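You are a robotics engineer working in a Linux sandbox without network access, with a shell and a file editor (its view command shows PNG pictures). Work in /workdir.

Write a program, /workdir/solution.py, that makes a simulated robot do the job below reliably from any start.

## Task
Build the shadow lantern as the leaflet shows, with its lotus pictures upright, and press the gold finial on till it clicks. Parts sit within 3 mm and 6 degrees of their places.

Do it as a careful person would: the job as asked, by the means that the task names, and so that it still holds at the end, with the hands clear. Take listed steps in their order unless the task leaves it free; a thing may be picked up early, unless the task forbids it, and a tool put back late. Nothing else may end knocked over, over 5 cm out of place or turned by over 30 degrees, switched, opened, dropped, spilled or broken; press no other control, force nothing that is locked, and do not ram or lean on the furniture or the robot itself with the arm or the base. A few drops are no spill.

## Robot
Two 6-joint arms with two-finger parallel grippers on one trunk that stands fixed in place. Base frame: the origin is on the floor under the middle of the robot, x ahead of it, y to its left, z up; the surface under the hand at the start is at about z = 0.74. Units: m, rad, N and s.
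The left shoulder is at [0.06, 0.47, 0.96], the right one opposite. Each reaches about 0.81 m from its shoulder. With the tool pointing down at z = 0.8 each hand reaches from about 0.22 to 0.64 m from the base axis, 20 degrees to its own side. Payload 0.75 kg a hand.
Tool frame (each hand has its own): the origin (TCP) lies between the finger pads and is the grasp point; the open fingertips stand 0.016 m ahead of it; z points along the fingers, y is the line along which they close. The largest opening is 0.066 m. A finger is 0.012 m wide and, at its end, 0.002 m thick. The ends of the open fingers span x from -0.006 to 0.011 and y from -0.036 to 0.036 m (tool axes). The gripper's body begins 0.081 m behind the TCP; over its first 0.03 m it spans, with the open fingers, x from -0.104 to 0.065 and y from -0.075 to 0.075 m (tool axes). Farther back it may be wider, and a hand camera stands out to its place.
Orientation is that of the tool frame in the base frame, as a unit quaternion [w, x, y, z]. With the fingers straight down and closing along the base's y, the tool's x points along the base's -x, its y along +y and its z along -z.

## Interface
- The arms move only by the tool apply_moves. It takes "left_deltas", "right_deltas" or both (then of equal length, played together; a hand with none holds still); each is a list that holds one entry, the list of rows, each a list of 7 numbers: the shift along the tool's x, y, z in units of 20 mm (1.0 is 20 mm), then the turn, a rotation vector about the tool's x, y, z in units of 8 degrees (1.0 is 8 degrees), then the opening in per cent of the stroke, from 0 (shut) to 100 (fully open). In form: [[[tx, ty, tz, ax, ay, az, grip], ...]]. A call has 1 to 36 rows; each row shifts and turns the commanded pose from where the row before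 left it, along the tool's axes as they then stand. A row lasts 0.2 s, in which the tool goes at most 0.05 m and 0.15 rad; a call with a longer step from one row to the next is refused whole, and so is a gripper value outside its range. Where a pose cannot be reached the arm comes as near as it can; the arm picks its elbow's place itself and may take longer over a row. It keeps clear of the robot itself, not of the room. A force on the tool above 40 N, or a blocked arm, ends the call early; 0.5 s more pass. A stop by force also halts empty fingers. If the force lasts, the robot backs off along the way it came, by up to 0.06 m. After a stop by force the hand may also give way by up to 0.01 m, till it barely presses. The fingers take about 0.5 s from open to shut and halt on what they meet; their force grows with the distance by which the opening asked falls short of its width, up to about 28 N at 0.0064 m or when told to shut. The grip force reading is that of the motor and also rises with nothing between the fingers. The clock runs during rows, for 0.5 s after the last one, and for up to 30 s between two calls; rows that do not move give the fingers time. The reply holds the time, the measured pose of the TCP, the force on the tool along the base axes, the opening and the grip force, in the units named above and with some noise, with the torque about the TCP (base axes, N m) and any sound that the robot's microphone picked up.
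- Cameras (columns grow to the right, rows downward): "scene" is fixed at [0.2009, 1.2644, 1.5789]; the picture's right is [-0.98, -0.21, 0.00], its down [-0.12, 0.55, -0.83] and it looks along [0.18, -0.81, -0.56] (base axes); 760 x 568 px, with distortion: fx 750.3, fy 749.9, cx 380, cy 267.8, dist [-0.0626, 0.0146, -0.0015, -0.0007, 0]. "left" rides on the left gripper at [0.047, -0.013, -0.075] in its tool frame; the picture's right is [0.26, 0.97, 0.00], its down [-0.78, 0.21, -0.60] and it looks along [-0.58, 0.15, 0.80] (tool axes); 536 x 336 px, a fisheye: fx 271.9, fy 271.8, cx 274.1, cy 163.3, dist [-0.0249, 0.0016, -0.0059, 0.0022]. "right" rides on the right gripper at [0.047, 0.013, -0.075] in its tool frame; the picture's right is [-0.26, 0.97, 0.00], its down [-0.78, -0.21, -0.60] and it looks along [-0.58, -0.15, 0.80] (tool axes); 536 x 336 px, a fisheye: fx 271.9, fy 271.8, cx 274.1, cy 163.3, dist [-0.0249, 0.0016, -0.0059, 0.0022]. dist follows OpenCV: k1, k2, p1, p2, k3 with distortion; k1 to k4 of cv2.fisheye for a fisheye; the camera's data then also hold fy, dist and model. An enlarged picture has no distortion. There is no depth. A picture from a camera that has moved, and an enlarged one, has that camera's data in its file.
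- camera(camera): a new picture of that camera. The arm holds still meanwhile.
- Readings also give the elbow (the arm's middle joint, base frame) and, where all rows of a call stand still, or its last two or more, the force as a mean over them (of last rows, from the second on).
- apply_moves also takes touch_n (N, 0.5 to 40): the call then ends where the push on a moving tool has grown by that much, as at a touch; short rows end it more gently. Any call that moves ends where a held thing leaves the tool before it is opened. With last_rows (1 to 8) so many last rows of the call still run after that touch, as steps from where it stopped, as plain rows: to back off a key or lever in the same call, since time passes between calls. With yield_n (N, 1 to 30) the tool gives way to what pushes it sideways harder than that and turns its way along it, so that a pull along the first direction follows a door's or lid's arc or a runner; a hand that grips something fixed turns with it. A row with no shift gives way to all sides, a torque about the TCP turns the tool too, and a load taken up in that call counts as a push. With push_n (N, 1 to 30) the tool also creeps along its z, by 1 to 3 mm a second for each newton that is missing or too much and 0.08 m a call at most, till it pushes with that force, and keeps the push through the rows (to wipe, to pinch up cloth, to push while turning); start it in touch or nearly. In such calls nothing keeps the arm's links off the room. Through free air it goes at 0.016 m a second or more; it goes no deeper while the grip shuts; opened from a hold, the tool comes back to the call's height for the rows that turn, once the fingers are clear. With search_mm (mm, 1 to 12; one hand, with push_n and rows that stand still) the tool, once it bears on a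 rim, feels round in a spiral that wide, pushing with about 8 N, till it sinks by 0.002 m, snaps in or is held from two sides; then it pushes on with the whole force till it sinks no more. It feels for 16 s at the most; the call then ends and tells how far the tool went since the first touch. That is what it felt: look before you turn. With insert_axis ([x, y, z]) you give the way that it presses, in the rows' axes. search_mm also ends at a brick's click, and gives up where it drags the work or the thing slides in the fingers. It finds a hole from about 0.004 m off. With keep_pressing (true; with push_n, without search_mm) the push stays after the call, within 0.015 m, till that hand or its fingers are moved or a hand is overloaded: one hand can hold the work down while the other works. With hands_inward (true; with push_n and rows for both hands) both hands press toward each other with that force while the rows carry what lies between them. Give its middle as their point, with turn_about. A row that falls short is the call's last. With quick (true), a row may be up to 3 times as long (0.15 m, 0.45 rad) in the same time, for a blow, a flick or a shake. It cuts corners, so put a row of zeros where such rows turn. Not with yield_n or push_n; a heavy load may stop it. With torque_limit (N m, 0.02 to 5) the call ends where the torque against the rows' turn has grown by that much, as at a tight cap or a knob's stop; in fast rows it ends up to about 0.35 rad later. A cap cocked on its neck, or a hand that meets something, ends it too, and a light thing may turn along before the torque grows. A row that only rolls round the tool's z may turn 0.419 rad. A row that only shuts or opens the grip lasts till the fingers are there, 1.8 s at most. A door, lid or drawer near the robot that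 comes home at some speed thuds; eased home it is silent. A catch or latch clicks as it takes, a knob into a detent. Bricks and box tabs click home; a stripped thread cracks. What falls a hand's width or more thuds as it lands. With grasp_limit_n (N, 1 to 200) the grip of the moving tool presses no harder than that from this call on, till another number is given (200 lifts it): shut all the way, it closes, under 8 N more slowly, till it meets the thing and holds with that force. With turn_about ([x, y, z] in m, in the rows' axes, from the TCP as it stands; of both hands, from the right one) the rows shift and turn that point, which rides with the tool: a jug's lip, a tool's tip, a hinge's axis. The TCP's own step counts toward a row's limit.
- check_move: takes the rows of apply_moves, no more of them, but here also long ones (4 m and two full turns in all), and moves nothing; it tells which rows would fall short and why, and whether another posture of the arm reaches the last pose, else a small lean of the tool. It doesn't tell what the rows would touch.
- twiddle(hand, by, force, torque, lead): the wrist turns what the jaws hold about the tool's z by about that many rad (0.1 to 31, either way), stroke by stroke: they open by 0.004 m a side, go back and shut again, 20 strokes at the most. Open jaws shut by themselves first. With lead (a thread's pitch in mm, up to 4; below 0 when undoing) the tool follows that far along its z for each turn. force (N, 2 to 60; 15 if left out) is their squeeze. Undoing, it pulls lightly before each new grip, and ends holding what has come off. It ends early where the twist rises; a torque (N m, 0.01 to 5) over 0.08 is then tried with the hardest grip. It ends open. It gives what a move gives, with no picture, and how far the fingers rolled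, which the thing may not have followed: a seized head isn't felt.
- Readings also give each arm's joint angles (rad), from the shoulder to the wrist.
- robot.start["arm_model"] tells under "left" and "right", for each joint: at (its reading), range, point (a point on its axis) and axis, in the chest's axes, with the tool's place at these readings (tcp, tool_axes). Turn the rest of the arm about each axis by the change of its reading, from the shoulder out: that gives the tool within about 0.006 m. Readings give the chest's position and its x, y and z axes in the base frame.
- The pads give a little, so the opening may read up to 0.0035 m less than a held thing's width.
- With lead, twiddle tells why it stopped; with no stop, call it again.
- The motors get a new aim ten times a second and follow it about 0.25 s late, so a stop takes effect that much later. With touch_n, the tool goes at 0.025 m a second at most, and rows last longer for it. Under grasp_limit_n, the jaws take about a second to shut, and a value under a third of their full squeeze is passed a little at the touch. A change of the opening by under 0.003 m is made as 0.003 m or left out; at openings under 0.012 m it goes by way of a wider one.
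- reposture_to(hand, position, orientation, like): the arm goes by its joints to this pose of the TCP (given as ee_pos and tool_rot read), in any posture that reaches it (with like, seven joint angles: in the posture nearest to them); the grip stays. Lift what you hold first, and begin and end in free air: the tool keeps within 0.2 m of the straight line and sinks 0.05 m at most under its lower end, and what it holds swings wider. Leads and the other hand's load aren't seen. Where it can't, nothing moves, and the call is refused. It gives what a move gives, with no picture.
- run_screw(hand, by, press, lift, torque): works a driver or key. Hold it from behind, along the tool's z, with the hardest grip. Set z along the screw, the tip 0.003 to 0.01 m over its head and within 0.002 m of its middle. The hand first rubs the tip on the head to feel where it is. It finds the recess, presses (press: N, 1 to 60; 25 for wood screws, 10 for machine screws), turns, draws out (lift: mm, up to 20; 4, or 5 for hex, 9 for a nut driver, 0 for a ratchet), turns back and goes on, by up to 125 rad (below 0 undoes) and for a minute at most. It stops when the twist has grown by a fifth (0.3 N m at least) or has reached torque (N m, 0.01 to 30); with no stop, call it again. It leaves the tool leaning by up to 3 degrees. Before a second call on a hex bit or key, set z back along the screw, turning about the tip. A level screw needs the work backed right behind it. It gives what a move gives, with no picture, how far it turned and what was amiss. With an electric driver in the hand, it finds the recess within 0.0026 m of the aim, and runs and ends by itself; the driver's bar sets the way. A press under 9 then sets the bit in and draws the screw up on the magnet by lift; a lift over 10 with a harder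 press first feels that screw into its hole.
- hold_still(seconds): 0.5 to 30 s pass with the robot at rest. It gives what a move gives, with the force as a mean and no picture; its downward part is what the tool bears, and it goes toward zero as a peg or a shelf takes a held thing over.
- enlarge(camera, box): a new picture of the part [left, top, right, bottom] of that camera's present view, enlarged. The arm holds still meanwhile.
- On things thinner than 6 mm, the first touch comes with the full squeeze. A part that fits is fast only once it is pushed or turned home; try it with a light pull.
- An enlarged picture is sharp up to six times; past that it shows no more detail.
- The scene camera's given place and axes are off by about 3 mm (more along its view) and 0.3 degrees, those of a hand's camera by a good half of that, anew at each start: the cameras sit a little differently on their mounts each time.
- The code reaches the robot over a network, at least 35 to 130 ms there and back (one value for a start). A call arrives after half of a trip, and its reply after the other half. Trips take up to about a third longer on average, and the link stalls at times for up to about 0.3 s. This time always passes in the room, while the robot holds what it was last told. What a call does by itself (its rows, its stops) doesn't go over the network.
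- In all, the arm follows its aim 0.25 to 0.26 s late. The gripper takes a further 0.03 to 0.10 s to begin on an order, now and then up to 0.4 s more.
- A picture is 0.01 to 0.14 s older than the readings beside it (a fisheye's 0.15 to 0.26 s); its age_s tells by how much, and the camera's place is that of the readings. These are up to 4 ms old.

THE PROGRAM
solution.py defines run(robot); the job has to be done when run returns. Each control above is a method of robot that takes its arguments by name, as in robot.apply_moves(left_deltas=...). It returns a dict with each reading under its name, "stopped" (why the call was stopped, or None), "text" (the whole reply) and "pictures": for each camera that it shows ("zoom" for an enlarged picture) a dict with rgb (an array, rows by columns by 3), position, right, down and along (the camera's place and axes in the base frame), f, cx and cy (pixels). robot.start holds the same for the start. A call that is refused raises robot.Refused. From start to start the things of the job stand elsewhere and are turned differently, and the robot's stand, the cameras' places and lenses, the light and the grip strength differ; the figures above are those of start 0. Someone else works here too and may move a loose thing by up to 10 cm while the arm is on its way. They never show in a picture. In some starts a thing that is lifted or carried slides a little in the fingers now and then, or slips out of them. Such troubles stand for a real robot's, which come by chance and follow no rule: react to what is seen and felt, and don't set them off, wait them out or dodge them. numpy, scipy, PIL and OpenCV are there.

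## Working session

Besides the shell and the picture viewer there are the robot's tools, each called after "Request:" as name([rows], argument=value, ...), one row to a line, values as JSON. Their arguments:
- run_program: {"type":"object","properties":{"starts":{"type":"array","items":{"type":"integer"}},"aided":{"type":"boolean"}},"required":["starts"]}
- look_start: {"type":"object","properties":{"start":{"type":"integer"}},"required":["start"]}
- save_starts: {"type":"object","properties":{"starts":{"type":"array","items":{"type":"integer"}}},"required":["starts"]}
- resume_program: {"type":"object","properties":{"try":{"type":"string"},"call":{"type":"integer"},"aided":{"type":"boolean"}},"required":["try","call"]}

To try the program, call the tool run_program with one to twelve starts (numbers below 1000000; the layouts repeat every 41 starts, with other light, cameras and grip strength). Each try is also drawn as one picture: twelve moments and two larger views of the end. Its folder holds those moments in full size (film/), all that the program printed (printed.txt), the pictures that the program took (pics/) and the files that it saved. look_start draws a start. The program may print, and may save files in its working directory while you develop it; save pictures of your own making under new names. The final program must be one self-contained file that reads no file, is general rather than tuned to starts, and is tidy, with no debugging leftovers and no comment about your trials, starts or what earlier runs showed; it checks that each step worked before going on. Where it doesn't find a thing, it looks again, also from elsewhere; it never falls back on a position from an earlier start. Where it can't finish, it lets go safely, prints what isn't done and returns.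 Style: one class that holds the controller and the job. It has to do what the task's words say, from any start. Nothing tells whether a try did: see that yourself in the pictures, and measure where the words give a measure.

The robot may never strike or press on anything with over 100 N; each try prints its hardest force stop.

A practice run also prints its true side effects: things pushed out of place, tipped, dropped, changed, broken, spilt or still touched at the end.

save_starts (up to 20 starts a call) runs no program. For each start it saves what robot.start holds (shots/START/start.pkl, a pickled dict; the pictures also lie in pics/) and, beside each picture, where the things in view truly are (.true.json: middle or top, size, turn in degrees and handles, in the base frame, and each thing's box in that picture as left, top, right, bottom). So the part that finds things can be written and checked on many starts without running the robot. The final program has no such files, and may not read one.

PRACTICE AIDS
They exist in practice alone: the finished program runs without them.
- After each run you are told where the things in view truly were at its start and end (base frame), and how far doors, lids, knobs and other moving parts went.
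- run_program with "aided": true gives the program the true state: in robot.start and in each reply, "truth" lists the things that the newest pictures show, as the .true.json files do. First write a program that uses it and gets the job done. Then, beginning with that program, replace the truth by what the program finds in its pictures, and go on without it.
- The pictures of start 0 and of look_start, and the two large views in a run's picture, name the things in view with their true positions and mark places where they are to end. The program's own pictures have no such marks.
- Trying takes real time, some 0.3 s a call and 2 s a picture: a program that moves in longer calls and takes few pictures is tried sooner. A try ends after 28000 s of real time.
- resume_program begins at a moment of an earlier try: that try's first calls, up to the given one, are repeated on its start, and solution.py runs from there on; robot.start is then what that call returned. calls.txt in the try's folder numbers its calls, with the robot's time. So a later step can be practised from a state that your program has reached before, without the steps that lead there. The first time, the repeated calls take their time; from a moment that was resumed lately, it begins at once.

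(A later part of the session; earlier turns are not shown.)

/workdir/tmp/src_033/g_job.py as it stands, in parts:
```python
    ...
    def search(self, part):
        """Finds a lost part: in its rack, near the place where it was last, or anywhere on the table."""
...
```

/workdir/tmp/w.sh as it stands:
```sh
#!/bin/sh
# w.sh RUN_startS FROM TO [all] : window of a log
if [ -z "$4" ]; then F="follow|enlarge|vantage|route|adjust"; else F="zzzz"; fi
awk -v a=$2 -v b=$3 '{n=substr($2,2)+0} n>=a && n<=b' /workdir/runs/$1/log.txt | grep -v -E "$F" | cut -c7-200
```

```bash
cd /workdir; tmp/w.sh 033_start13 593 712 all | grep -v -E "route|vantage|enlarge|agree|locate" | cut -c1-165; ls runs/033_start13/o | grep -E "v16[0-9]"
```

```text
#593  examine panel 4 list5 -> True [481.1  13.8 768. ] ax[-0.2  0.6] mine-true [-3.1 -2.6  0.1] tilt 1 cpu 0.6
#593  is_screened panel 4 panel board -> False  
#593  > pick panel 4 panel
#593   plan panel 4 panel -> rec cost 1.0 left panel tool z [0.7, -0.11, -0.71] 
#594   follow left a(24, 6) -> None dq [-2.  16.2 30.6 -1.   6.7 -2.4] e [-1.7  3.8 -1.5] w 65.6 F [ 4.  -6.6  0.1] --++-+ 
#595   follow left [] -> None dq [-0.3 16.7 30.4  4.3  6.8 -2.9] e [-1.9  3.5 -0.7] w 19.8 F [ 5.2 -7.1  1.5] --++-+ 
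#596   follow left a(9, 6) -> None dq [  0.4 -19.8  24.5  10.6   2.6  11.1] e [-1.8  3.6  4.1] w 19.8 F [-0.7  0.1  2. ] -+++-- 
#597   still_there left panel 4 -> True  
#598    follow left a(6, 6) -> None dq [  2.6 -23.  -29.6  18.1   9.5  19.7] e [-0.2  4.6  5.2] w 19.8 F [-3.3  4.4  1.2] ++-+-- 
#599    follow left a(6, 6) -> None dq [-0.7 -3.9 -6.2  0.4  1.2  3.3] e [-1.   0.5  0.2] w 19.8 F [-4.6  5.7  0.8] ++-+-- 
#600    follow left a(6, 6) -> None dq [ 0.6  0.7  2.  -5.2 -4.8 -4.8] e [-0.1  0.7 -0.4] w 19.8 F [-5.3  5.8  0.6] ++-+-- 
#600   settle left T[504.6  10.9 905.7] -> None miss [-0.1  0.7 -0.4] 
#601   follow left a(2, 6) -> None dq [ 2.4 -3.4 28.  -7.2  2.4 -8.4] e [-3.4  5.9 -9.1] w 19.8 F [ 0.1 -1.4  2. ] ++++-- 
#602    follow left a(6, 6) -> None dq [-1.1  0.9 20.5 -9.  -5.  -6.9] e [-3.5  5.5 -9.4] w 19.8 F [ 0.  -0.2  1.7] -+++-- 
#603    follow left a(6, 6) -> None dq [ 0.1 -2.  13.4  6.7  6.2  0.8] e [-1.2  1.5 -3. ] w 19.8 F [ 1.2 -0.7  1.9] -+++-- 
#604    follow left a(6, 6) -> None dq [ 0.8 -0.7  5.2  6.1  0.  11.6] e [-0.5  0.8 -1. ] w 19.8 F [ 1.2 -0.8  1.7] -+++-- 
#604   settle left T[504.6  10.8 887.1] -> None miss [-0.5  0.8 -1. ] 
#605    follow left [] -> None dq [ 1.  -0.8  7.5 10.2  2.4 13.9] e [-0.5  0.8 -1.3] w 2.9 F [ 1.1 -1.8  4.3] -+++-- 
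#606    follow left [] -> None dq [ 0.7 -0.9  7.7 10.2  2.6 13.8] e [-0.4  0.9 -1.3] w 2.9 F [ 0.7 -0.7  4.5] -+++-- 
#606   grip left panel 4 -> None w 2.9 [100.2  -0.8  66.1] ax[-40.6  -0. ] 
#607   follow left a(5, 6) -> None dq [ 0.9  6.2 -5.4 -6.  -1.4 -3.4] e [-0.3  0.3  2.5] w 2.9 F [ 0.2  0.7 -4.1] ----++ 
#608   follow left a(9, 6) -> None dq [  1.4 -11.4 -19.5  -2.9 -11.2 -10.3] e [-1.6  0.4  0.6] w 2.9 F [-4.7  8.6 -2.1] -+--++ 
#608  plan panel 4 panel -> rec cost 0.5 left panel tool z [0.7, -0.11, -0.71] 
#608  > place left rec
#609   follow left a(4, 6) -> None dq [  0.6 -10.1 -33.9   3.6  -7.7   9.8] e [-2.2  2.8 -6.1] w 2.9 F [-0.4  1.5 -1.6] -+-++- 
#610   follow left [[-0.96, 0.66, 0.85, 0.61, 1.11, -0.94]] -> None dq [ 0.9 18.4 29.7  5.8  6.5  6.9] e [-2.3  3.2  0.8] w 2.9 F [ 5.9 -9.1  1.7] --++-- 
#611     follow right a(13, 6) -> None dq [ 6.7  7.7  2.2 -4.4  4.3 14.4] e [-0.7  2.8 -2.3] w 65.8 F [-3.1 -4.4 -0.7] ++-+-+ 
#613     follow right a(32, 6) -> None dq [ 2.  -4.4  1.9  2.  -0.8 -3.7] e [-0.3  1.1  3.4] w 65.8 F [-3.9 -0.7  0.5] ++-+++ 
#615   sight_load left panel -> True inhand [100.6  -0.3  65.6] ax[-40.6  -0.1] rel [ -3.1   4.7 153.7] ax[-0.  -0.2] base [489.   70.8 740. ]  yaw -99.57 mine-true 
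#616    follow left a(6, 6) -> None dq [-2.5 16.9 24.3 -1.3 -1.   1.1] e [-1.6  4.9  0.7] w 2.9 F [ 5.2 -8.7  1.8] --++-- 
#617    follow left a(6, 6) -> None dq [ 3.1 17.9  5.1  8.6  1.6  9.7] e [-1.5  0.6 10.2] w 2.9 F [ 3.3 -4.3  2.4] --++-- 
#618    follow left a(6, 6) -> None dq [ 1.4 14.8  7.6  3.8  2.5  2.4] e [-1.2  0.9  6.9] w 2.9 F [ 2.2 -3.3  1.8] --++-- 
#619    follow left a(6, 6) -> None dq [ 1.1 15.6 -1.1  0.9 -2.2 -3.5] e [-1.   0.8 10.2] w 2.9 F [ 1.5 -1.7  1.9] --++-- 
#620    follow left a(6, 6) -> None dq [-0.4 15.  11.1  4.3  6.6  7.7] e [-0.4  1.5  6. ] w 2.9 F [ 3.8 -3.1  0.7] --++-- 
#621    follow left a(6, 6) -> None dq [-0.  12.  -1.4  3.8 -4.8  2.8] e [-0.2  1.7  8.1] w 2.9 F [ 1.5 -2.8  3.2] --++-- 
#621   settle left T[ 504.    12.8 1024.9] -> None miss [0.8 0.7 7.8] 
#622    follow left [[-0.96, 0.66, 0.9, 0.61, 1.06, -0.94]] -> None dq [ -0.  -14.3 -15.1  -5.2  -2.2  -5.9] e [-1.   2.5  3.6] w 2.9 F [ 0.9 -0.9 -0.1] -+--++ 
#623    follow left [[-0.96, 0.66, 0.91, 0.61, 1.06, -0.95]] -> None dq [ 0.6 13.6 12.   5.6  7.4  5.9] e [-0.7  1.   4.9] w 2.9 F [ 3.8 -3.7  1.8] --++-- 
#624    follow left [[-0.96, 0.66, 0.91, 0.61, 1.05, -0.95]] -> None dq [ 1.3 13.8 10.9 -3.2  6.7  5.9] e [-2.  -0.   4.6] w 2.9 F [ 2.7 -3.5  0.6] --++-- 
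#625    follow left [[-0.96, 0.66, 0.92, 0.62, 1.05, -0.96]] -> None dq [ 1.5 14.5 11.2 -3.7  6.7  3.9] e [-2.2 -0.1  4.8] w 2.9 F [ 3.4 -4.4  0.9] --++-- 
#626    follow left [[-0.96, 0.66, 0.92, 0.62, 1.05, -0.96]] -> None dq [ 1.3 15.6 13.4  1.9 -0.7 -1.1] e [-2.1  2.1  4.6] w 2.9 F [-0.9  2.7 -0.2] --++-- 
#627    follow left [[-0.96, 0.66, 0.92, 0.62, 1.04, -0.96]] -> None dq [ 1.  15.3  8.1  0.2 -1.5 -5.7] e [-1.7  1.6  6.3] w 2.9 F [ 1.9 -2.9  0.9] --++-- 
#628    follow left [[-0.96, 0.66, 0.92, 0.62, 1.04, -0.96]] -> None dq [  1.8  13.5 -10.8  -3.4   0.    1.9] e [-1.8  1.4  4.5] w 2.9 F [ 1.4 -3.5  0.8] ----++ 
#629    follow left [[-0.96, 0.66, 0.93, 0.62, 1.04, -0.96]] -> None dq [ 1.8 14.3  8.2  1.6 -2.2 -6.3] e [-1.9  1.4  5.7] w 2.9 F [ 3.1 -3.3  1.6] --++-- 
#630    follow left [[-0.96, 0.66, 0.93, 0.62, 1.04, -0.96]] -> None dq [ 2.1 13.3  6.4 -1.3  3.2 -3.2] e [-1.9 -0.2  5.9] w 2.9 F [ 1.1 -1.7  0.4] --++-- 
#631    follow left [[-0.96, 0.66, 0.93, 0.62, 1.04, -0.96]] -> None dq [ 1.9 13.5  7.3  2.   3.5  2.3] e [-1.5  0.2  6.1] w 2.9 F [ 1.5 -2.3  1.1] --++-- 
#632    follow left [[-0.96, 0.66, 0.93, 0.62, 1.04, -0.96]] -> None dq [ 1.8 13.9 -9.2  2.5 -4.8 -3.4] e [-1.5  0.3  5.7] w 2.9 F [ 0.8 -1.2  0.4] ---+++ 
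#633    follow left [[-0.96, 0.66, 0.93, 0.62, 1.04, -0.97]] -> None dq [ 1.9 11.7  4.  -0.1 -0.7 -0.1] e [-1.7  0.3  5.7] w 2.9 F [ 2.2 -2.4  1.3] --++-- 
#634    follow left [[-0.96, 0.66, 0.93, 0.62, 1.04, -0.97]] -> None dq [ 1.2 13.5  8.4  0.6  1.8  1.3] e [-1.6  0.8  5.3] w 2.9 F [ 1.5 -3.5  1.6] --++-- 
#635    follow left [[-0.96, 0.66, 0.93, 0.62, 1.03, -0.97]] -> None dq [ 1.2 13.   8.6 -1.5  2.  -1.2] e [-1.8  0.7  4.7] w 2.9 F [ 3.4 -3.8  2.1] --++-- 
#636    follow left [[-0.96, 0.66, 0.94, 0.62, 1.03, -0.97]] -> None dq [ 0.6 12.6  7.4 -1.9  1.6 -2.1] e [-1.5  0.8  4.9] w 2.9 F [ 1.8 -3.2  1.8] --++-- 
#637    follow left [[-0.96, 0.66, 0.94, 0.62, 1.03, -0.97]] -> None dq [  0.2 -14.    7.6  -2.   -1.    1. ] e [-1.5  1.5  5.5] w 2.9 F [-2.   2.3  0.1] -+++-- 
#638    follow left [[-0.96, 0.66, 0.94, 0.63, 1.03, -0.97]] -> None dq [ 0.1 -8.2  3.3  2.4 -5.3  3.4] e [-0.6  1.9  3.7] w 2.9 F [-1.1  2.3  0.6] -+++-- 
#639    follow left [[-0.96, 0.66, 0.95, 0.63, 1.02, -0.98]] -> None dq [ 0.4 -5.9 -0.6  2.4 -5.7  1.1] e [-0.3  1.2  3.7] w 2.9 F [ 0.9 -0.2  0.8] -+++-- 
#640    follow left [[-0.96, 0.66, 0.96, 0.63, 1.02, -0.98]] -> None dq [-0.4 -6.4  4.1 -3.4 -1.  -4.4] e [-0.8  0.9  2. ] w 2.9 F [-0.6  1.5  0.9] -+++-- 
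#641    follow left a(2, 6) -> None dq [-0.  -1.1 -3.1 -5.8 -3.  -3.5] e [-0.5 -0.2  1.1] w 2.9 F [ 0.4 -0.8  2.3] -+++-- 
#642    follow left a(2, 6) -> None dq [-0.6 -1.1  0.3 -3.9 -0.4 -0.5] e [-0.3  0.1  0.1] w 2.9 F [ 1.3 -1.3  2. ] -+++-- 
#643    follow left a(2, 6) -> None dq [-0.9 -1.6  1.9 -4.   1.4 -3.2] e [-0.2  0.2 -0. ] w 2.9 F [ 0.6 -1.1  1.8] -+++-- 
#644    follow left [[-0.96, 0.66, 1.01, 0.65, 0.97, -1.02]] -> None dq [-0.9 -3.3  4.1 -3.2  1.4 -2.2] e [-0.3  0.6  0.2] w 2.9 F [ 0.3 -0.9  1.3] -+++-- 
#644   lower left T[504.   12.8 991.9] -> True  
#646   sight_load left panel -> True inhand [101.1  -0.5  65.6] ax[-40.5   0.1] rel [ -0.5   0.4 105.9] ax[-0.   0.2] base [488.4  70.7 740. ]  yaw -99.53 mine-true 
#647    follow left a(3, 6) -> None dq [-2.2  1.8 -0.9 -0.5 -0.8  0.3] e [ 1.   0.9 -0.9] w 2.9 F [-0.4  0.4  1.4] -+++-- 
#648    follow left a(4, 6) -> None dq [-1.7  0.4 -0.6  6.2 -3.6  4.5] e [1.4 1.7 0.4] w 2.9 F [ 0.6 -0.6  2.3] -+++-- 
#649    follow left a(3, 6) -> None dq [-2.3  0.1 -3.5 -5.  -1.6 -6.6] e [0.9 0.5 0.8] w 2.9 F [ 0.8 -1.1  1.9] -+++-- 
#650    follow left a(3, 6) -> None dq [-2.3 -1.   0.7 -0.8 -1.   0.5] e [0.9 1.3 0.2] w 2.9 F [ 1.2 -0.2  1.2] -+++-- 
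#651    follow left a(3, 6) -> None dq [-1.   0.4  4.5  6.4  2.6  6.1] e [ 0.6  1.  -1.3] w 2.9 F [ 0.4 -1.9  1.8] -+++-- 
#652    follow left a(4, 6) -> None dq [ 2.  -1.4  4.6 11.5  0.5 12.4] e [-0.3  0.3  0.2] w 2.9 F [ 0.6 -0.8  1.4] -+++-- 
#653    follow left a(3, 6) -> None dq [ 1.7 -2.7  5.9  3.6  6.3  3. ] e [-1.  -0.8  0.1] w 2.9 F [ 0.5 -1.3  2.6] -+++-- 
#654    follow left a(3, 6) -> None dq [  0.2  -0.5  -0.   -6.7   1.9 -10.7] e [-0.7 -0.7 -0.2] w 2.9 F [ 0.4 -0.5  3. ] -+++-- 
#655    follow left a(3, 6) -> None dq [ 1.5 -6.2 -3.  -1.7 -2.8 -8.1] e [-0.2 -1.2  4.8] w 2.9 F [-3.3  4.6  6.5] -+++-- 
#656     follow left a(10, 6) -> None dq [ 0.2 -4.6 -1.3 -4.1  2.6  4.3] e [ 0.7 -0.   3.7] w 2.9 F [ 0.2 -0.7  5.3] -++-+- 
#656    wiggle left -> None push 5.3 
#656   lower left T[503.5  12.7 884.9] -> True  
#658   sight_load left panel -> False inhand [100.6  -0.3  65.6] ax[-40.6  -0.1] rel [ 1.4 -0.3  2.6] ax[-0.3  0.2] base [488.4  70.7 740. ]  yaw -99.53 mine-true [-
#659     follow right a(12, 6) -> None dq [ 3.3 -1.9 -0.1  1.7  3.2  0.8] e [-0.4  1.4 -1. ] w 65.8 F [ 6.3  1.9 -2.8] +-++-- 
#661     follow right a(23, 6) -> None dq [ 1.5  3.3  8.1 -0.4  3.4  1. ] e [1.1 1.9 0.6] w 65.8 F [-1.6 -2.   1.2] ++-+-- 
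#663   sight_load left panel -> False inhand [100.6  -0.3  65.6] ax[-40.6  -0.1] rel [1.6 0.  1.5] ax[-0.5  0.1] base [488.4  70.7 740. ]  yaw -99.53 mine-true [-2.6
#664   follow left a(20, 6) -> None dq [  1.9   3.5 -15.4   6.1   1.7   1.1] e [-2.7  0.3 -9.1] w 2.9 F [-4.6  7.  -1.7] -+--++ 
#665     follow right a(21, 6) -> None dq [-0.3 -0.9 -2.3  8.6 -4.9  7.2] e [0.7 0.6 0.7] w 65.8 F [-4.8 -1.3  1.3] -+-++- 
#667     follow right a(16, 6) -> None dq [ 6.4 -8.9 -2.7  6.4 10.9  5.8] e [ 0.8  2.6 -2.3] w 65.8 F [3.4 2.1 0. ] +-+--+ 
#669   sight_load left panel -> True inhand [99.1 -0.4 67.4] ax[-39.9   0.3] rel [  0.9  -3.5 145.3] ax[-0.2 -0.1] base [487.6  75.  740. ]  yaw -99.86 mine-true [-2
#670    follow left a(6, 6) -> None dq [ -3.9 -10.6  -1.2   0.6  -4.1  -1.5] e [ 2.1  1.8 -6.4] w 2.9 F [ 5.6 -8.6  2.3] --++-- 
#671    follow left a(6, 6) -> None dq [ -5.6  -3.3 -10.7  -9.6  -9.4  -9.1] e [1.9 1.9 0.5] w 2.9 F [ 5.8 -7.7  1.6] --++-- 
#672    follow left a(6, 6) -> None dq [-0.1 -1.8 -1.4  3.  -1.6  2.8] e [ 0.5  0.3 -0.4] w 2.9 F [ 6.4 -8.1  2.1] --++-- 
#672   settle left T[ 501.9   16.4 1024.7] -> None miss [ 0.6  0.4 -0.4] 
#673    follow left a(2, 6) -> None dq [ 0.3  1.9  1.8  0.7  2.7 -1.6] e [-0.1 -0.2  0.8] w 2.9 F [ 5.  -7.6  1.1] --++-- 
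#674    follow left a(2, 6) -> None dq [ 0.6  4.1  3.3 -0.5  5.4  7.5] e [-0.2 -1.  -3.5] w 2.9 F [ 0.6 -0.2  2.5] -+++-- 
#675    follow left a(3, 6) -> None dq [ 1.   4.4  1.4 -0.6 -0.2 -1.7] e [-0.5 -0.4 -3.4] w 2.9 F [ 1.7 -1.3  1.3] -+++-- 
#676    follow left a(3, 6) -> None dq [  0.5   5.1 -10.2  -3.5  -8.9  -8.5] e [ 0.1 -0.4 -0.2] w 2.9 F [ 0.3 -0.2  2.4] -+++-- 
#677    follow left [[-0.95, 0.65, 1.02, 0.63, 0.98, -1.01]] -> None dq [ 0.7  5.  12.4  4.  12.5  5.9] e [-0.5 -0.6 -6.7] w 2.9 F [ 2.4 -2.6  1.6] -+++-- 
#677   lower left T[501.9  16.4 991.7] -> True  
#679   sight_load left panel -> True inhand [99.9 -0.4 67.5] ax[-40.2   0. ] rel [-0.2 -0.2 98.7] ax[ 0.5 -0.4] base [487.  75. 740.] ax[ yaw -100.25 mine-true [-3.6
#680    follow left a(5, 6) -> None dq [  0.5   4.2 -16.7  -7.3 -11.3  -7.4] e [ 0.3 -1.2  2.5] w 2.9 F [-0.1 -0.6  2.8] -+++-- 
#681    follow left a(3, 6) -> None dq [ 0.5 -2.5  8.7  4.6  5.8  3. ] e [-0.5  0.4 -1.1] w 2.9 F [ 1.2 -1.5  1.3] -+++-- 
#682    follow left a(4, 6) -> None dq [ 1.  -2.2 -1.8  3.1 -1.7  0.8] e [ 0.1 -0.3  2.3] w 2.9 F [ 1.  -0.3  2.2] -+++-- 
#683    follow left a(3, 6) -> None dq [ 1.  -5.4  9.6  1.   9.2  1.4] e [-1.2 -0.5  0.3] w 2.9 F [ 0.6 -0.6  1.8] -+++-- 
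#684    follow left a(3, 6) -> None dq [ 0.8 -3.6  6.3  2.3  7.2  2.4] e [-0.7 -0.5  0.4] w 2.9 F [ 1.2 -1.5  2.3] -+++-- 
#685    follow left a(3, 6) -> None dq [ 1.7 -2.4  4.7  5.2  4.4  7.4] e [-0.7 -0.6  0.4] w 2.9 F [ 0.2 -0.7  2. ] -+++-- 
#686    follow left a(3, 6) -> None dq [ 1.  -2.2  2.4 -4.6  2.6 -5.4] e [-1.1 -0.7  0.2] w 2.9 F [ 1.1 -0.8  2.4] -+++-- 
#687    follow left a(3, 6) -> None dq [ 1.  -4.2 -1.3 -6.1 -3.8 -5. ] e [-0.8 -0.4  2.4] w 2.9 F [-1.   0.8  4. ] -+++-- 
#688    follow left a(3, 6) -> None dq [ 0.6 -3.4 -3.6 -4.4 -2.4 -5.4] e [-0.1 -0.9  3. ] w 2.9 F [-1.3  0.3  5.8] -+++-- 
#688   lower left T[500.9  16.4 884.7] -> True  
#690   sight_load left panel -> False inhand [99.1 -0.4 67.4] ax[-39.9   0.3] rel [ 0.3 -1.2  2. ] ax[-0.1  0.1] base [487.  75. 740.] ax[ yaw -100.25 mine-true [-2.
#691     follow right a(18, 6) -> None dq [-2.   4.  -4.5  0.8  1.2 -1. ] e [ 0.5  1.4 -0.5] w 65.8 F [1.2 0.  1.3] -+++-- 
#694     follow right a(36, 6) -> None dq [ 2.6  3.6 14.1 -2.1 -0.4 -0.4] e [-0.1  4.4  2.1] w 65.8 F [-0.7 -1.8  2.1] ++---+ 
#696   sight_load left panel -> False inhand [99.1 -0.4 67.4] ax[-39.9   0.3] rel [ 0.7 -1.   1.4] ax[-0.3 -0.1] base [487.  75. 740.] ax[ yaw -100.25 mine-true [-2.
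#697    MOVED lantern base [-4.  6.  0.] -1.0
#697   follow left a(20, 6) -> None dq [ 2.1  3.4 -4.4  6.1  4.1 -0.6] e [-2.1 -0.5 -4.8] w 2.9 F [-5.8  7.9 -2.3] -+--++ 
#698     follow right a(7, 6) -> None dq [ -1.3 -11.9  -9.6   1.8   3.4   3.2] e [ 0.4  2.8 -2.3] w 65.8 F [ 0.7  4.4 -1.2] +-++-+ 
#700     follow right a(34, 6) -> None dq [-1.2 -1.2  6.1 -3.4 -1.7  0.2] e [0.4 0.6 2.1] w 65.8 F [-7.9 -1.5 -1.4] -+-+++ 
#702   sight_load left panel -> True inhand [99.4 -0.5 68.7] ax[-39.7   0.3] rel [  0.   -3.3 146.8] ax[ 0.2 -0.1] base [485.6  77.7 740. ]  yaw -100.19 mine-true [-
#703    follow left a(6, 6) -> None dq [ -5.1  -1.8 -10.6  -2.7 -10.9  -3.2] e [2.3 2.6 1.9] w 2.9 F [ 5.  -7.   1.1] --++-- 
#704    follow left a(6, 6) -> None dq [-2.2  0.1  2.2 -1.3  2.5  3.6] e [ 0.8  0.7 -0.7] w 2.9 F [ 5.6 -7.3  1.5] --++-- 
#704   settle left T[ 499.6   19.2 1025.7] -> None miss [ 0.6  0.2 -0.7] 
#705    follow left a(2, 6) -> None dq [ 1.8  3.7 12.6  8.7 12.   8.8] e [-0.1 -0.8 -5.6] w 2.9 F [ 1.6 -1.4  1.7] -+++-- 
#706    follow left a(3, 6) -> None dq [ 2.3  8.8 -2.5 -0.8  0.4 -3.1] e [-0.6 -1.8 -4.5] w 2.9 F [ 1.8 -2.   2.5] -+++-- 
#707    follow left a(3, 6) -> None dq [ 2.3  6.1 -7.2 -3.  -5.8 -8.8] e [-0.8 -1.4 -1.6] w 2.9 F [ 1.7 -1.6  1.8] -+++-- 
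#708    follow left a(2, 6) -> None dq [ 2.   2.5 -3.7 -1.5 -3.6 -6.9] e [-0.8 -0.9 -0.5] w 2.9 F [ 1.4 -1.4  2.9] -+++-- 
#708   lower left T[499.6  19.2 992.7] -> True  
#710   sight_load left panel -> True inhand [99.8 -0.5 69.1] ax[-39.6   0.2] rel [ -1.2  -0.3 105. ] ax[-0.  -0.4] base [485.7  77.6 740. ]  yaw -100.07 mine-true [-
#711    follow left a(4, 6) -> None dq [ 2.2 -3.4  5.1  3.3  6.2  8.2] e [-0.9 -1.1  0.9] w 2.9 F [ 0.5 -1.1  1.9] -+++-- 
#712    follow left a(3, 6) -> None dq [ 1.2 -6.9 11.5  6.5  7.9 12.2] e [-0.9  0.3  0.9] w 2.9 F [ 1.9 -1.   2.8] -+++-- 
v160_base_<genexpr>.jpg
v160_base_locate.jpg
v160_panel4_<genexpr>.jpg
v160_panel4_locate.jpg
v162_panel4_locate.jpg
v165_panel4_locate.jpg
v167_panel4_locate.jpg
v168_panel4_locate.jpg
```

```bash
cd /workdir; cat tmp/off.py; cat tmp/sl.py; cat tmp/mont.py; cd runs/033_start13/o; python3 /workdir/tmp/mont.py /workdir/tmp/a.png 1 1.0 'v158_base_<genexpr>.jpg' v165_panel4_locate.jpg
```

```text
import sys,glob,pickle,time; sys.path.insert(0,'/workdir/dev')
from lantern import *
import lantern as L
np.set_printoptions(precision=1,suppress=True,linewidth=220)
ST=pickle.load(open('/workdir/shots/0/start.pkl','rb'))
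def load(d,i,b):
    m=pickle.load(open('%s/v/%03d.pkl'%(d,i),'rb')); rgb=cv2.imread('%s/v/%03d.png'%(d,i))[...,::-1]
    for a in b.arms:
        a.__dict__.update(m['arms'][a.name]); a.pose=forward(a,a.joints); a.wish=a.joints
    arm=b.arms[m['arm']=='right']
    b.robot=Record(enlarge=lambda **k:{'pictures':{'zoom':dict(m,rgb=rgb)}})
    v=b.enlarge(arm,0,0,1); v.pose=m['pose']; v.name='v%d'%i; v.meta=m; return v
def builder(): return LanternBuilder(Record(start=ST))
def truth(d):
    t=pickle.load(open(d+'/sight.pkl','rb')); b=[x for x in t[3] if x['name']=='lantern base'][0]
    Bt=shift(*b['centre'][:2],TABLE)@turn(Z,np.radians(b['yaw'])); M=t[2]@inverse(Bt)
    if M[0,0]<0: M=t[2]@turn(Z,np.pi)@inverse(Bt)
    out=[dict(x,at=apply(M,np.array(x['centre']))[0]) for x in t[3]]
    return t[2],out
def overlay(v,things,scene,reach=MM,scale=1):
    im=cv2.resize(v.image[...,::-1].copy(),None,fx=scale,fy=scale,interpolation=cv2.INTER_CUBIC)
    for e in matches([v],things,scene,reach):
        ok=(e.weights>.3)&(np.abs(e.offsets)<np.maximum(1,.4*MM*e.scale))
        for p,o,t in zip(e.pixels,ok,e.telling): cv2.circle(im,tuple(np.round(((p+.5)*scale-.5)*8).astype(int).tolist()),8,((0,255,0) if o else (255,0,255)) if t else ((255,255,0) if o else (128,0,128)),-1,cv2.LINE_AA,3)
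    return im
def grid(ims,cols,out='/workdir/tmp/m.png',size=None):
    if size: ims=[cv2.resize(i,(size,size),interpolation=cv2.INTER_AREA) for i in ims]
    ims=ims+[ims[0]*0]*(-len(ims)%cols); cv2.imwrite(out,np.vstack([np.hstack(ims[i:i+cols]) for i in range(0,len(ims),cols)]))

SHAPES={'base':BASE,'leaflet':LEAFLET,'post board':BOARD,'panel board':BOARD,'post rack':POST_RACK,'panel rack':PANEL_RACK}
def scene_of(b,v):
    """rebuilds b.things as they were at view v"""
    P={p.name:p for p in b.parts}; P['base']=b.base; b.things=[]
    for n,T,par in v.meta['things']:
        t=P.get(n) or body(n,SHAPES[n]); t.pose=T; t.parent=None; b.things.append(t)
    P.update({t.name:t for t in b.things}); P.update({a.name:a for a in b.arms})
    for n,T,par in v.meta['things']:
        if par: attach(P[n],P[par])
    return P
def true_of(v,part):
    ts=[t for t in v.meta['truth'] or [] if part.name[:-2] in t['name'] and 'board' not in t['name']]
    return min(ts,key=lambda t:length(t['centre']-middle(part))) if ts else None
from off import *
import re
from multiprocessing import Pool
def cases(pat):
    out=[]
    for d in sorted(glob.glob('/workdir/runs/'+pat)):
        last=None
        for l in open(d+'/log.txt'):
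            m=re.search(r"agree (tea light \d|drum 1|post \d|panel \d|roof 1|finial 1) \S+ (\[.*\])",l)
            if m and not (last and last[0]=='finial 1' and m.group(1)=='roof 1'): last=(m.group(1),[int(x[1:]) for x in eval(m.group(2))])
            if 'check_seat' in l: last=None
            m=re.search(r" sight_load (left|right) (.*?) ->",l)
            if m and last: out.append((d,last[0],last[1],m.group(1),m.group(2))); last=None
    return out
def one(c,show=False):
    d,name,idx,hand,seat=c; b=builder(); views=[load(d,i,b) for i in idx]; P=scene_of(b,views[-1]); part=P[name]
    carriers=[] if seat in('None','stand') else [P['roof 1'] if seat=='finial' else b.base]
    carriers+=[t for t in b.things if t.shape is POST and t.parent in carriers]
    t0=time.process_time(); before=part.pose; ok=b.fit_load(views,part,carriers); cpu=time.process_time()-t0
    t=true_of(views[-1],part); ref=carriers[0] if carriers else b.base
    tb=[x for v in views for x in v.meta['truth'] if x['name']==('lantern base' if ref is b.base else 'lantern roof')]
    if not tb or not t: e=np.zeros(3); dt=0
    else:
        e=(middle(part)-middle(ref)-(np.array(t['centre'])-tb[-1]['centre']))*1e3; dt=np.degrees(np.arccos(world(part)[Z,Z].clip(-1,1)))-t['tilt']
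    per=[(round(agreement([v],[part],b.things),2)) for v in views]; perc=[round(agreement([v],carriers,b.things),2) for v in views] if carriers else []
    if show: return [overlay(v,[part,*carriers],b.things) for v in views]
    return c,ok,e,dt,agreement(views,[part],b.things),agreement(views,carriers,b.things) if carriers else 1,per,perc,cpu
if __name__=='__main__':
    C=cases(sys.argv[1]); C=[c for c in C if re.search(sys.argv[2],c[1])] if len(sys.argv)>2 else C
    R=Pool(2).map(one,C,4); pickle.dump(R,open('sl.pkl','wb'))
    for c,ok,e,dt,a,ac,per,perc,cpu in R:
        if not ok or length(e)>(2.8 if c[4] not in('None','stand') else 5) or abs(dt)>2.2: print(c[0][-7:],c[1],c[2],c[4][:4],'OK' if ok else 'FAIL',e,'dt %.1f a %.2f c %.2f'%(dt,a,ac),(np.array(per)*100).astype(int),(np.array(perc)*100).astype(int))
    for n in 2,3:
        S=[r for r in R if len(r[0][2])==n and r[1] and r[0][4] not in('None','stand')]
        if S: print(n,'views',len(S),'err median %.2f 90%% %.2f'%tuple(np.percentile([length(r[2]) for r in S],[50,90])),'agree 5%% %.2f'%np.percentile([r[4] for r in S],5),'cpu %.1f'%np.mean([r[-1] for r in S]))
import sys, cv2, numpy as np
def mont(files, out, cols=2, scale=1.0):
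    ims=[cv2.imread(f) for f in files]
    ims=[cv2.resize(i,None,fx=scale,fy=scale,interpolation=cv2.INTER_AREA if scale<1 else cv2.INTER_CUBIC) for i in ims]
    h=max(i.shape[0] for i in ims); w=max(i.shape[1] for i in ims)
    rows=(len(ims)+cols-1)//cols
    M=np.zeros((rows*h,cols*w,3),np.uint8)
    for k,i in enumerate(ims):
        M[k//cols*h:k//cols*h+i.shape[0],k%cols*w:k%cols*w+i.shape[1]]=i
    cv2.imwrite(out,M)
if __name__=='__main__':
    mont(sys.argv[4:],sys.argv[1],int(sys.argv[2]),float(sys.argv[3]))
```

View /workdir/tmp/a.png

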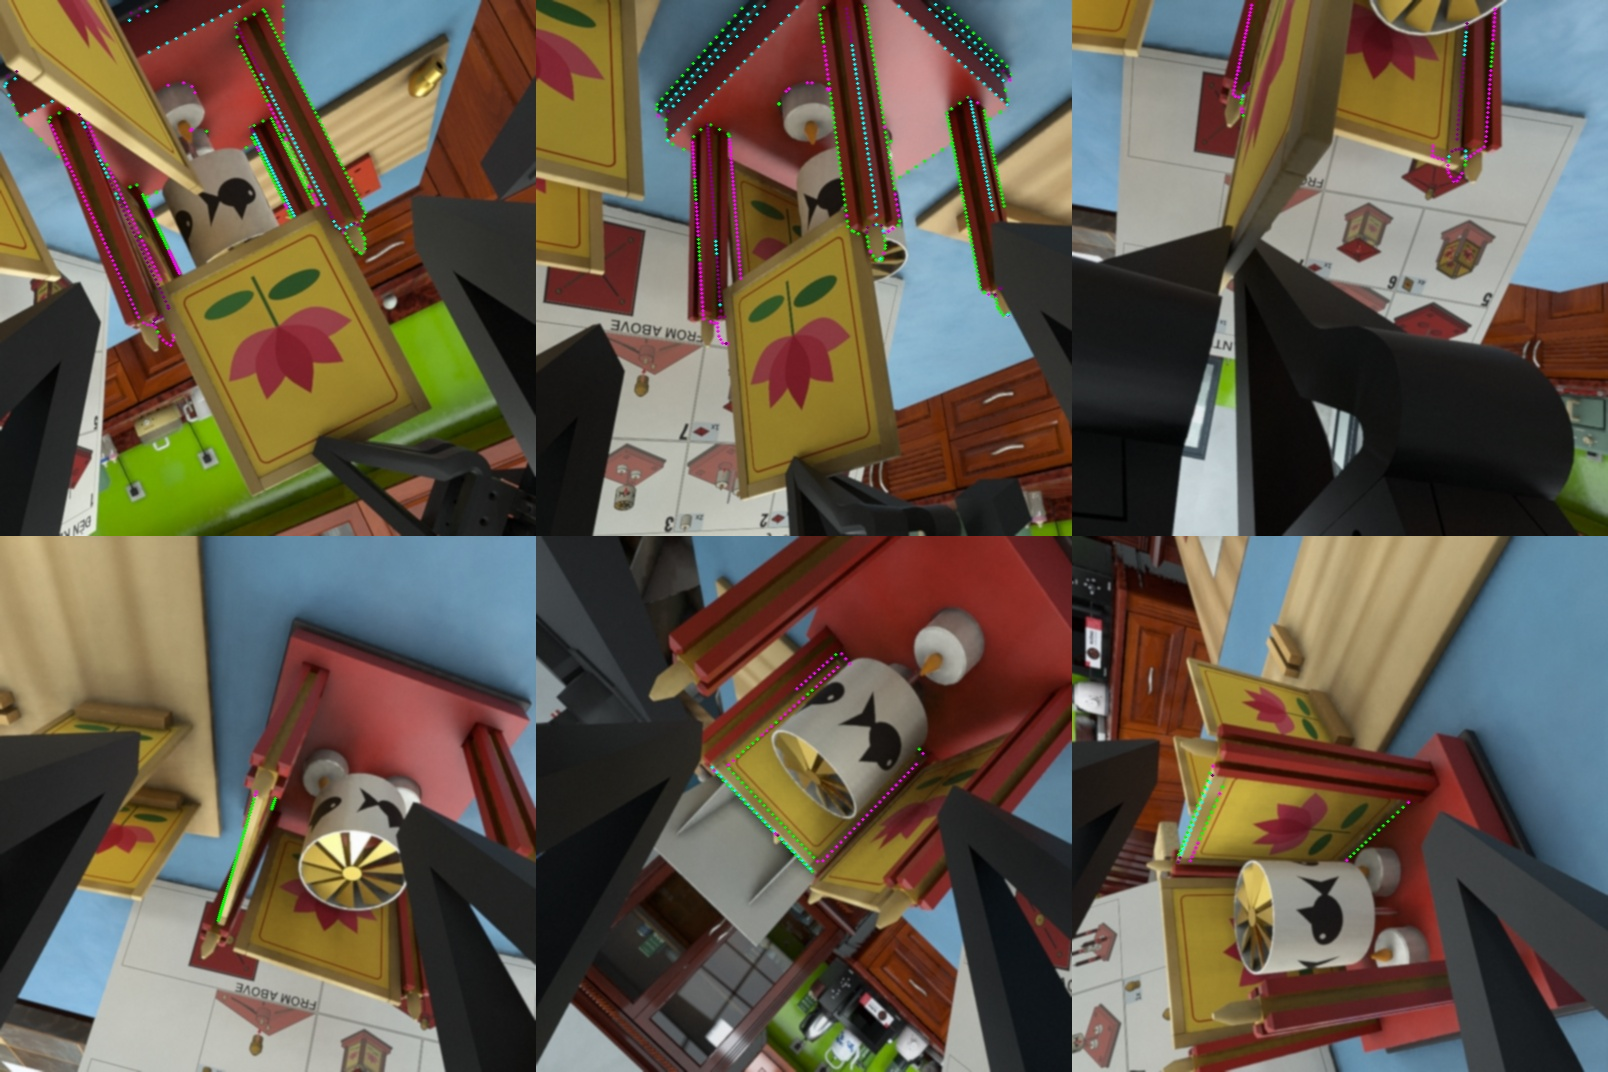

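```bash
cd /workdir; tmp/w.sh 033_start13 455 512 all | grep -v -E "route|vantage|enlarge" | cut -c1-165
```

```text
#455    follow left a(6, 6) -> None dq [  2.5  -7.3 -10.6  -0.7   8.8  -2.8] e [-1.1  0.7  0.7] w 20.2 F [-5.7  5.5 -1.1] -+-+-- 
#456    follow left a(6, 6) -> None dq [-1.5 -3.4 -5.3 -8.5  1.4 -9.3] e [0.2 1.  0.6] w 20.2 F [-4.4  6.4  0.5] -+-+-- 
#456   settle left T[ 457.4  -90.1 1049. ] -> None miss [0.2 1.  0.6] 
#457    follow left [] -> None dq [ 0.4 -4.  -4.3  4.9  3.1  7.1] e [-0.1  0.8  0.5] w 2.9 F [-5.5  5.3 -0.3] -+-+-- 
#458    follow left [] -> None dq [ 0.4 -4.  -4.3  4.9  3.1  7.1] e [-0.1  0.8  0.5] w 2.9 F [-4.2  6.5  0.9] -+-+-- 
#458   grip left panel 3 -> None w 2.9 [102.7   0.1  62.1] ax[-49.6   0.1] 
#459    follow right [] -> None dq [ 7.2  5.7  7.5 -0.6 -1.9  6.2] e [-0.3  3.6 -0.5] w 19.8 F [ 0.3 -0.4  0.5] ++--++ 
#459   release right -> None w 19.8  
#460   follow right a(5, 6) -> None dq [-0.  -2.7  4.8  0.6  2.8  7.1] e [0.4 0.1 0.1] w 19.8 F [ 1.6 -0.2 -3. ] ----++ 
#461   follow right a(18, 6) -> None dq [-1.8  0.7  1.7  3.7  1.7 -2.3] e [-0.6 -0.3 -0.5] w 19.8 F [2.4 0.6 3. ] --+-+- 
#461  plan panel 3 panel -> rec cost 3.9 left panel tool z [-0.13, -0.86, -0.5] 
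#461  > place left rec
#462   follow left a(8, 6) -> None dq [  1.6 -25.7 -35.7  -1.1 -15.3   8.6] e [-0.9  2.   4. ] w 2.9 F [-2.5  0.6  0.1] ++-+++ 
#463   follow left [[-0.43, 0.83, 0.67, -1.02, 1.37, 1.37]] -> None dq [ 2.7 23.2 37.   2.5 12.2 12.3] e [-1.1  2.5  2.1] w 2.9 F [ 6.3 -2.7  1.4] +-+--+ 
#464     follow right [] -> None dq [2.6 2.5 2.3 2.4 5.  1.8] e [-1.6 -1.1 -0.5] w 65.3 F [2.1 0.4 2.8] --+-+- 
#465     follow right a(15, 6) -> None dq [-2.3  6.4  6.6  0.2  3.1 -0.2] e [ 2.1  1.4 -0.6] w 65.3 F [-1.9 -3.6 -1.2] ++---+ 
#467     follow right a(31, 6) -> None dq [-1.3 -6.1 -1.6  2.1  0.4 -2.2] e [-0.9  0.7  3.5] w 65.3 F [-2.1 -0.9  0.4] -+-+++ 
#469    locate [v133,v134,v135] list5 -> 0.912  cpu 1.0
#469    locate [v133,v134,v135] [panel 3] -> 0.929  
#469     agree panel 3 0.88 ['v133', 'v134', 'v135']
#469     agree base 0.91 ['v133', 'v134', 'v135']
#469   sight_load left panel -> True inhand [102.6   0.1  61.5] ax[-49.6  -0.1] rel [ -4.6  -0.3 156. ] ax[-0.1 -0.5] base [489.5  71.3 740. ]  yaw -99.01 mine-true 
#470    follow left a(6, 6) -> None dq [ 2.8 29.3 40.   0.7 10.6 12. ] e [-1.9  3.   4.5] w 2.9 F [ 6.8 -4.5  0.8] +-+--+ 
#471    follow left a(6, 6) -> None dq [ 3.8  8.5 11.   4.3 -0.8  1.7] e [-0.2  2.1  2.1] w 2.9 F [-0.7  0.   0.3] +-+--+ 
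#472    follow left a(6, 6) -> None dq [-0.2 11.3 11.3 -1.4 -0.7  0.5] e [-1.7  0.8  2.8] w 2.9 F [ 3.2 -2.2  1. ] +-+--+ 
#473    follow left a(6, 6) -> None dq [-0.2 10.8 25.5  0.6  8.3 11.4] e [-1.2  0.7 -1.9] w 2.9 F [ 8.1 -3.8  1. ] +-+--+ 
#474    follow left a(6, 6) -> None dq [ 0.4  9.8  5.9  1.7 -4.4 -4.1] e [-1.8  0.8  4.1] w 2.9 F [ 4.7 -1.6  1.5] +-+--+ 
#475    follow left a(6, 6) -> None dq [ 0.1  7.6 12.8 -1.7  1.4 -3.6] e [-1.1  0.8 -0. ] w 2.9 F [ 6.3 -3.8  1.3] +-+--+ 
#475   settle left T[ 544.2   64.5 1026.9] -> None miss [-1.8  1.3 -0. ] 
#476    follow left a(2, 6) -> None dq [-0.1 10.3 19.7 -1.   6.   3. ] e [-1.1  0.8 -0.5] w 2.9 F [ 6.5 -3.8  1.4] +-+--+ 
#477    follow left a(2, 6) -> None dq [ 0.5  6.3 21.1  0.2  5.7  5.3] e [-0.9  1.  -3.3] w 2.9 F [ 8.7 -4.1  0.3] +-+--+ 
#478    follow left a(3, 6) -> None dq [ 0.8 -6.  15.3 -1.6 -0.9 -1.3] e [-1.6  1.4 -1.9] w 2.9 F [ 8.6 -4.6  1.1] +++--+ 
#479    follow left a(2, 6) -> None dq [ 0.6 -7.4 10.7  2.3 -2.4 -2.4] e [-1.7  0.8  1.2] w 2.9 F [ 0.7 -0.8 -0.7] +++--+ 
#480    follow left a(2, 6) -> None dq [  0.6 -11.3  14.6   4.9   1.5   4.7] e [-1.5  0.7  2.7] w 2.9 F [ 3.6 -2.5  1.8] +++--+ 
#481    follow left [[-0.43, 0.86, 0.78, -1.04, 1.32, 1.49]] -> None dq [ 0.9 -8.8 13.9  4.7 -3.1  6.6] e [-2.1  1.   1.3] w 2.9 F [-3.5  1.2  0.1] +++--+ 
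#481   lower left T[544.2  64.5 993.9] -> True  
#483    locate [v136,v137] list5 -> 0.73  cpu 0.5
#483    locate [v136,v137] [panel 3] -> 0.854  
#483     agree panel 3 0.86 ['v136', 'v137']
#483     agree base 0.74 ['v136', 'v137']
#483   sight_load left panel -> True inhand [102.    0.2  62.1] ax[-49.4  -0. ] rel [  2.4   0.7 107.6] ax[-0.5  0.2] base [486.8  74.2 740. ]  yaw -99.71 mine-true 
#484    follow left a(3, 6) -> None dq [-1.2  6.  20.3 -3.7  6.3 -2. ] e [-1.7  0.7 -3.9] w 2.9 F [ 4.9 -3.  -0.1] +-+--+ 
#485    follow left a(4, 6) -> None dq [ -0.3 -11.2   8.   -4.2  -3.2  -7.9] e [-1.8  0.9  3.4] w 2.9 F [0.9 0.2 2.2] +++--+ 
#486    follow left a(3, 6) -> None dq [ 0.3 -7.3 10.2  1.8 -3.1  0.1] e [-1.9  0.7  1.3] w 2.9 F [-1.   0.6  2. ] +++--+ 
#487    follow left a(3, 6) -> None dq [ 1.  -1.   5.1  3.5 -1.9  4.5] e [-0.7  0.5 -0.5] w 2.9 F [ 1.9 -0.6  2.2] +++--+ 
#488    follow left a(4, 6) -> None dq [ 1.1 -5.  11.4  6.5  1.   8.8] e [-1.   0.6  0.3] w 2.9 F [ 1.3 -0.1  1.8] +++--+ 
#489    follow left a(3, 6) -> None dq [ 1.3 -3.8  8.9 -0.8 -0.   1.6] e [-0.8  1.3 -0.8] w 2.9 F [ 0.5 -0.8  2.6] +++--+ 
#490    follow left a(4, 6) -> None dq [ 1.4 -5.  11.   3.1  0.8  4.6] e [-0.9  1.1 -0.1] w 2.9 F [ 1.7 -1.9  2.8] +++--+ 
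#491    follow left a(4, 6) -> None dq [ 2.8 -7.5  9.3  7.7  0.6  1.7] e [0.2 1.2 2.7] w 2.9 F [-4.6  2.1  4.6] +++--+ 
#491   lower left T[541.4  66.7 898.9] -> True  
#493    locate [v138,v139] list5 -> 0.588  cpu 0.6
#493    locate [v138,v139] [panel 3] -> 0.554  
#493    locate [v138,v139] [panel 3] -> 0.811  
#493     agree panel 3 0.69 ['v138', 'v139']
#493     agree base 0.59 ['v138', 'v139']
#493   sight_load left panel -> True inhand [101.8  -0.3  69.8] ax[-49.4  -1.2] rel [ 5.5 -4.8 10.3] ax[-0.8 -1. ] base [490.4  71.4 740. ]  yaw -99.29 mine-true [-6
#494     follow right a(6, 6) -> None dq [ 3.3 -4.9  1.7  1.5  4.9  3.4] e [-0.7  1.4 -3.9] w 65.3 F [ 9.5  4.8 -1.2] +-+--- 
#496     follow right a(31, 6) -> None dq [-0.1 -2.5 -0.5 -1.5  0.5  4. ] e [0.  0.1 1.4] w 65.3 F [0.1 1.  1.1] +++-+- 
#498    locate [v140,v141,v142] list5 -> 0.67  cpu 1.0
#498    locate [v140,v141,v142] [panel 3] -> 0.756  
#498     agree panel 3 0.76 ['v140', 'v141', 'v142']
#498     agree base 0.66 ['v140', 'v141', 'v142']
#498   sight_load left panel -> True inhand [103.    1.3  61.1] ax[-49.8  -0.5] rel [-2.4 -2.5 12.5] ax[-0.1 -0.1] base [489.5  71.7 740. ]  yaw -99.08 mine-true [-3
#499    follow left [] -> None dq [ 3.1  1.3 10.  -1.6 -3.6 -3.3] e [-1.3  2.5 -4.2] w 19.8 F [-2.6  1.4  1.9] +++--+ 
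#499   release left -> None w 19.8  
#500   follow left a(5, 6) -> None dq [  3.  -11.4 -29.6  -5.5  -5.4  -7.5] e [ -3.2   3.2 -15.8] w 19.8 F [-0.5  0.  -3.2] +--++- 
#501   follow left a(9, 6) -> None dq [ -2.7   3.7 -23.    1.   -0.2  -5.3] e [ -0.    1.9 -10.3] w 19.8 F [-9.8  5.  -3.3] -+-++- 
#503   locate [v143,v144] [panel 3] -> 0.663  
#503  check_seat panel 3 panel -> True TRUEREL[-2.2 52.3 99. ] mine-true [ -1.2  -4.  -12.6] tilt 0 
#503 CHECKPOINT 
#503 install -> None  cpu 10.1
#503 > install panel
#504   follow left a(18, 6) -> None dq [ 16.5   6.7  -5.7  -4.3  11.7 -11.7] e [-3.   2.8  2.7] w 19.8 F [1.8 0.3 2. ] +-+++- 
#505    follow right a(17, 6) -> None dq [-0.8  7.4 13.2  2.1 -1.2  2. ] e [-2.6 -1.4 -0.3] w 65.3 F [ 1.7  1.1 -1.1] --+++- 
#507    follow right a(26, 6) -> None dq [-3.3 -7.2  3.9 -2.   6.6  1.3] e [0.3 1.4 2.3] w 65.3 F [-0.3  0.9  1.5] -+++-+ 
#508   locate [v145,v146] [panel 4] -> 0.915  
#508  examine panel 4 list5 -> True [ 562.8 -234.7  748.7] ax[-1.9 -0.3] mine-true [-3.1 -0.9 -1.2] tilt 2 cpu 0.7
#508  > pick panel 4 panel
#508   plan panel 4 panel -> rec cost 3.6 right hand tool z [-0.25, 0.43, -0.87] 
#509   follow right a(12, 6) -> None dq [ 0.8 -2.2  2.8 -3.1  1.9  3.7] e [-0.5  0.8 -1.7] w 65.3 F [7.7 1.9 0.1] +-+--- 
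#510   follow right [] -> None dq [ 0.4  0.3  9.9 -3.8  7.6 10.1] e [-0.9  0.5 -2.5] w 19.6 F [ 8.8  0.5 -1. ] +-+--- 
#511   follow right a(4, 6) -> None dq [ 2.  -1.6  1.9  1.6  1.9  3.9] e [-0.4  1.2  0.4] w 19.6 F [1. 0. 2.] ++++-- 
#512    locate [v147] [panel 4] -> 0.904  
#512   still_there right panel 4 -> True  
```

```bash
cd /workdir; cat > tmp/s1.py <<'E'
import sys,glob,re,numpy as np
np.set_printoptions(precision=1,suppress=True,linewidth=200)
num=r'\[([-\d. e+]+)\]'
for d in sorted(glob.glob('/workdir/runs/%s_start*'%sys.argv[1])):
    last={}; out=[]
    for l in open(d+'/log.txt'):
        m=re.search(r'#(\d+) +grip (\w+) (.*?) -> None w \S+ '+num+' ax'+num,l)
        if m: last[m.group(2)]=(m.group(3),np.array(m.group(4).split(),float),np.array(m.group(5).split(),float),'grip')
        m=re.search(r'#(\d+) +sight_load (\w+) (.*?) -> (\w+) inhand '+num+' ax'+num,l)
        if m and m.group(4)=='True':
            n,p,a,w=last[m.group(2)]; p2,a2=np.array(m.group(5).split(),float),np.array(m.group(6).split(),float)
            if np.abs(p2-p).max()>5 or np.abs(a2-a).max()>3: out.append('#%s %s after %s dp %s da %s'%(m.group(1),n,w,p2-p,a2-a))
            if w=='grip': last[m.group(2)]=(n,p2,a2,'sight')
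    print(d[-11:],len(out)); [print('   ',o) for o in out[:6]]
E
python3 tmp/s1.py '03[123]'
```

```text
/031_start0 18
    #309 post 1 after sight dp [-5.5  0.2 -1.4] da [ 2.8 -0.2]
    #337 post 1 after sight dp [-5.5  1.5 -1.5] da [ 3. -1.]
    #483 panel 3 after sight dp [-5.3 -0.6  4. ] da [3.1 0.3]
    #489 panel 3 after sight dp [-5.6 -0.4  3.7] da [2.9 0.2]
    #498 panel 3 after sight dp [-5.2 -0.6  3.4] da [3.  0.4]
    #534 panel 4 after grip dp [-9.8  0.5 -2.1] da [ 2.2 -0.6]
/031_start2 0
/031_start3 0
/031_start4 1
    #444 panel 3 after sight dp [ 5.3  0.  -2.7] da [-1.6  0.6]
/031_start5 0
/031_start6 0
032_start11 0
/032_start2 5
    #259 post 1 after grip dp [8.9 0.1 9.5] da [-4.2  0.2]
    #409 panel 3 after grip dp [-8.9  0.3  2.6] da [ 0.1 -0.3]
    #567 panel 1 after sight dp [ 16.9  -1.  -15.1] da [-6.   1.2]
    #573 panel 1 after sight dp [ 5.6 -0.7  2.8] da [-0.1 -0.1]
    #657 panel 1 after sight dp [-5.8 -2.1  5.2] da [-0.6 -0.1]
/032_start3 0
/032_start4 1
    #159 tea light 1 after sight dp [2.9 0.  4.3] da [-6.7  0.1]
/032_start5 20
    #215 tea light 2 after sight dp [-3.4  0.7  1.2] da [4.7 0.6]
    #233 tea light 2 after sight dp [-9.3  0.7 -0.5] da [14.9  0.1]
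    #251 tea light 2 after sight dp [-3.6  0.7  1.2] da [5.  0.6]
    #572 panel 3 after sight dp [ 2.3  2.6 -7.1] da [-0.8 -0.8]
    #579 panel 3 after sight dp [ 1.4  2.8 -8.6] da [-0.9 -0.7]
    #610 panel 3 after sight dp [-5.2  2.3 -0.8] da [0.2 0. ]
/032_start6 0
/032_start9 1
    #470 panel 4 after grip dp [ 0.6  1.5 -6.9] da [-0.6 -0.8]
/033_start1 0
033_start12 0
033_start13 2
    #448 panel 3 after grip dp [-12.5   0.2  -6.2] da [3.5 0. ]
    #493 panel 3 after sight dp [-0.8 -0.4  8.3] da [ 0.2 -1.1]
033_start14 3
    #474 panel 4 after grip dp [-2.2 -0.8  8. ] da [2. 0.]
    #501 panel 4 after sight dp [ -1.1   0.7 -12.1] da [-0.3 -0.2]
    #671 roof 1 after grip dp [0.  0.2 6.9] da [-3.2 -0.2]
033_start15 15
    #542 panel 3 after sight dp [ 4.7 -0.2  6.2] da [ 0.9 -0.1]
    #552 panel 3 after sight dp [ 7.7 -0.8  5.1] da [ 1.  -0.7]
    #620 panel 4 after sight dp [  7.9  -0.8 -18.6] da [-6.7  0.3]
    #625 panel 4 after sight dp [  8.4   0.3 -19.7] da [-7.1 -0.4]
    #631 panel 4 after sight dp [  9.3  -0.3 -21.6] da [-7.6 -0.1]
    #638 panel 4 after sight dp [  9.1  -0.2 -21.8] da [-7.7  0. ]
033_start18 1
    #463 panel 3 after grip dp [-6.3 -1.4  0.7] da [-0.1  0.2]
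033_start19 0
/033_start3 0
/033_start6 4
    #319 post 3 after sight dp [-8.1 -0.7 -1. ] da [4.  0.3]
    #326 post 3 after sight dp [-8.  -0.7 -0.8] da [4.  0.3]
    #340 post 3 after sight dp [-8.   0.6 -0.1] da [ 3.8 -0.3]
    #419 post 2 after grip dp [-0.2  0.9  5.6] da [0.1 0. ]
/033_start7 8
    #496 panel 3 after sight dp [  2.2   0.1 -11.3] da [-2.6 -0.2]
    #502 panel 3 after sight dp [  1.3  -0.5 -10.8] da [-2.6  0. ]
    #518 panel 3 after sight dp [  2.6  -0.4 -21.5] da [-4.5  0. ]
    #524 panel 3 after sight dp [  2.9   0.2 -21.7] da [-4.5 -0.2]
    #535 panel 3 after sight dp [  3.6  -0.4 -21.7] da [-4.5  0. ]
    #560 panel 3 after sight dp [  2.8  -0.2 -23.7] da [-4.8  0. ]
```

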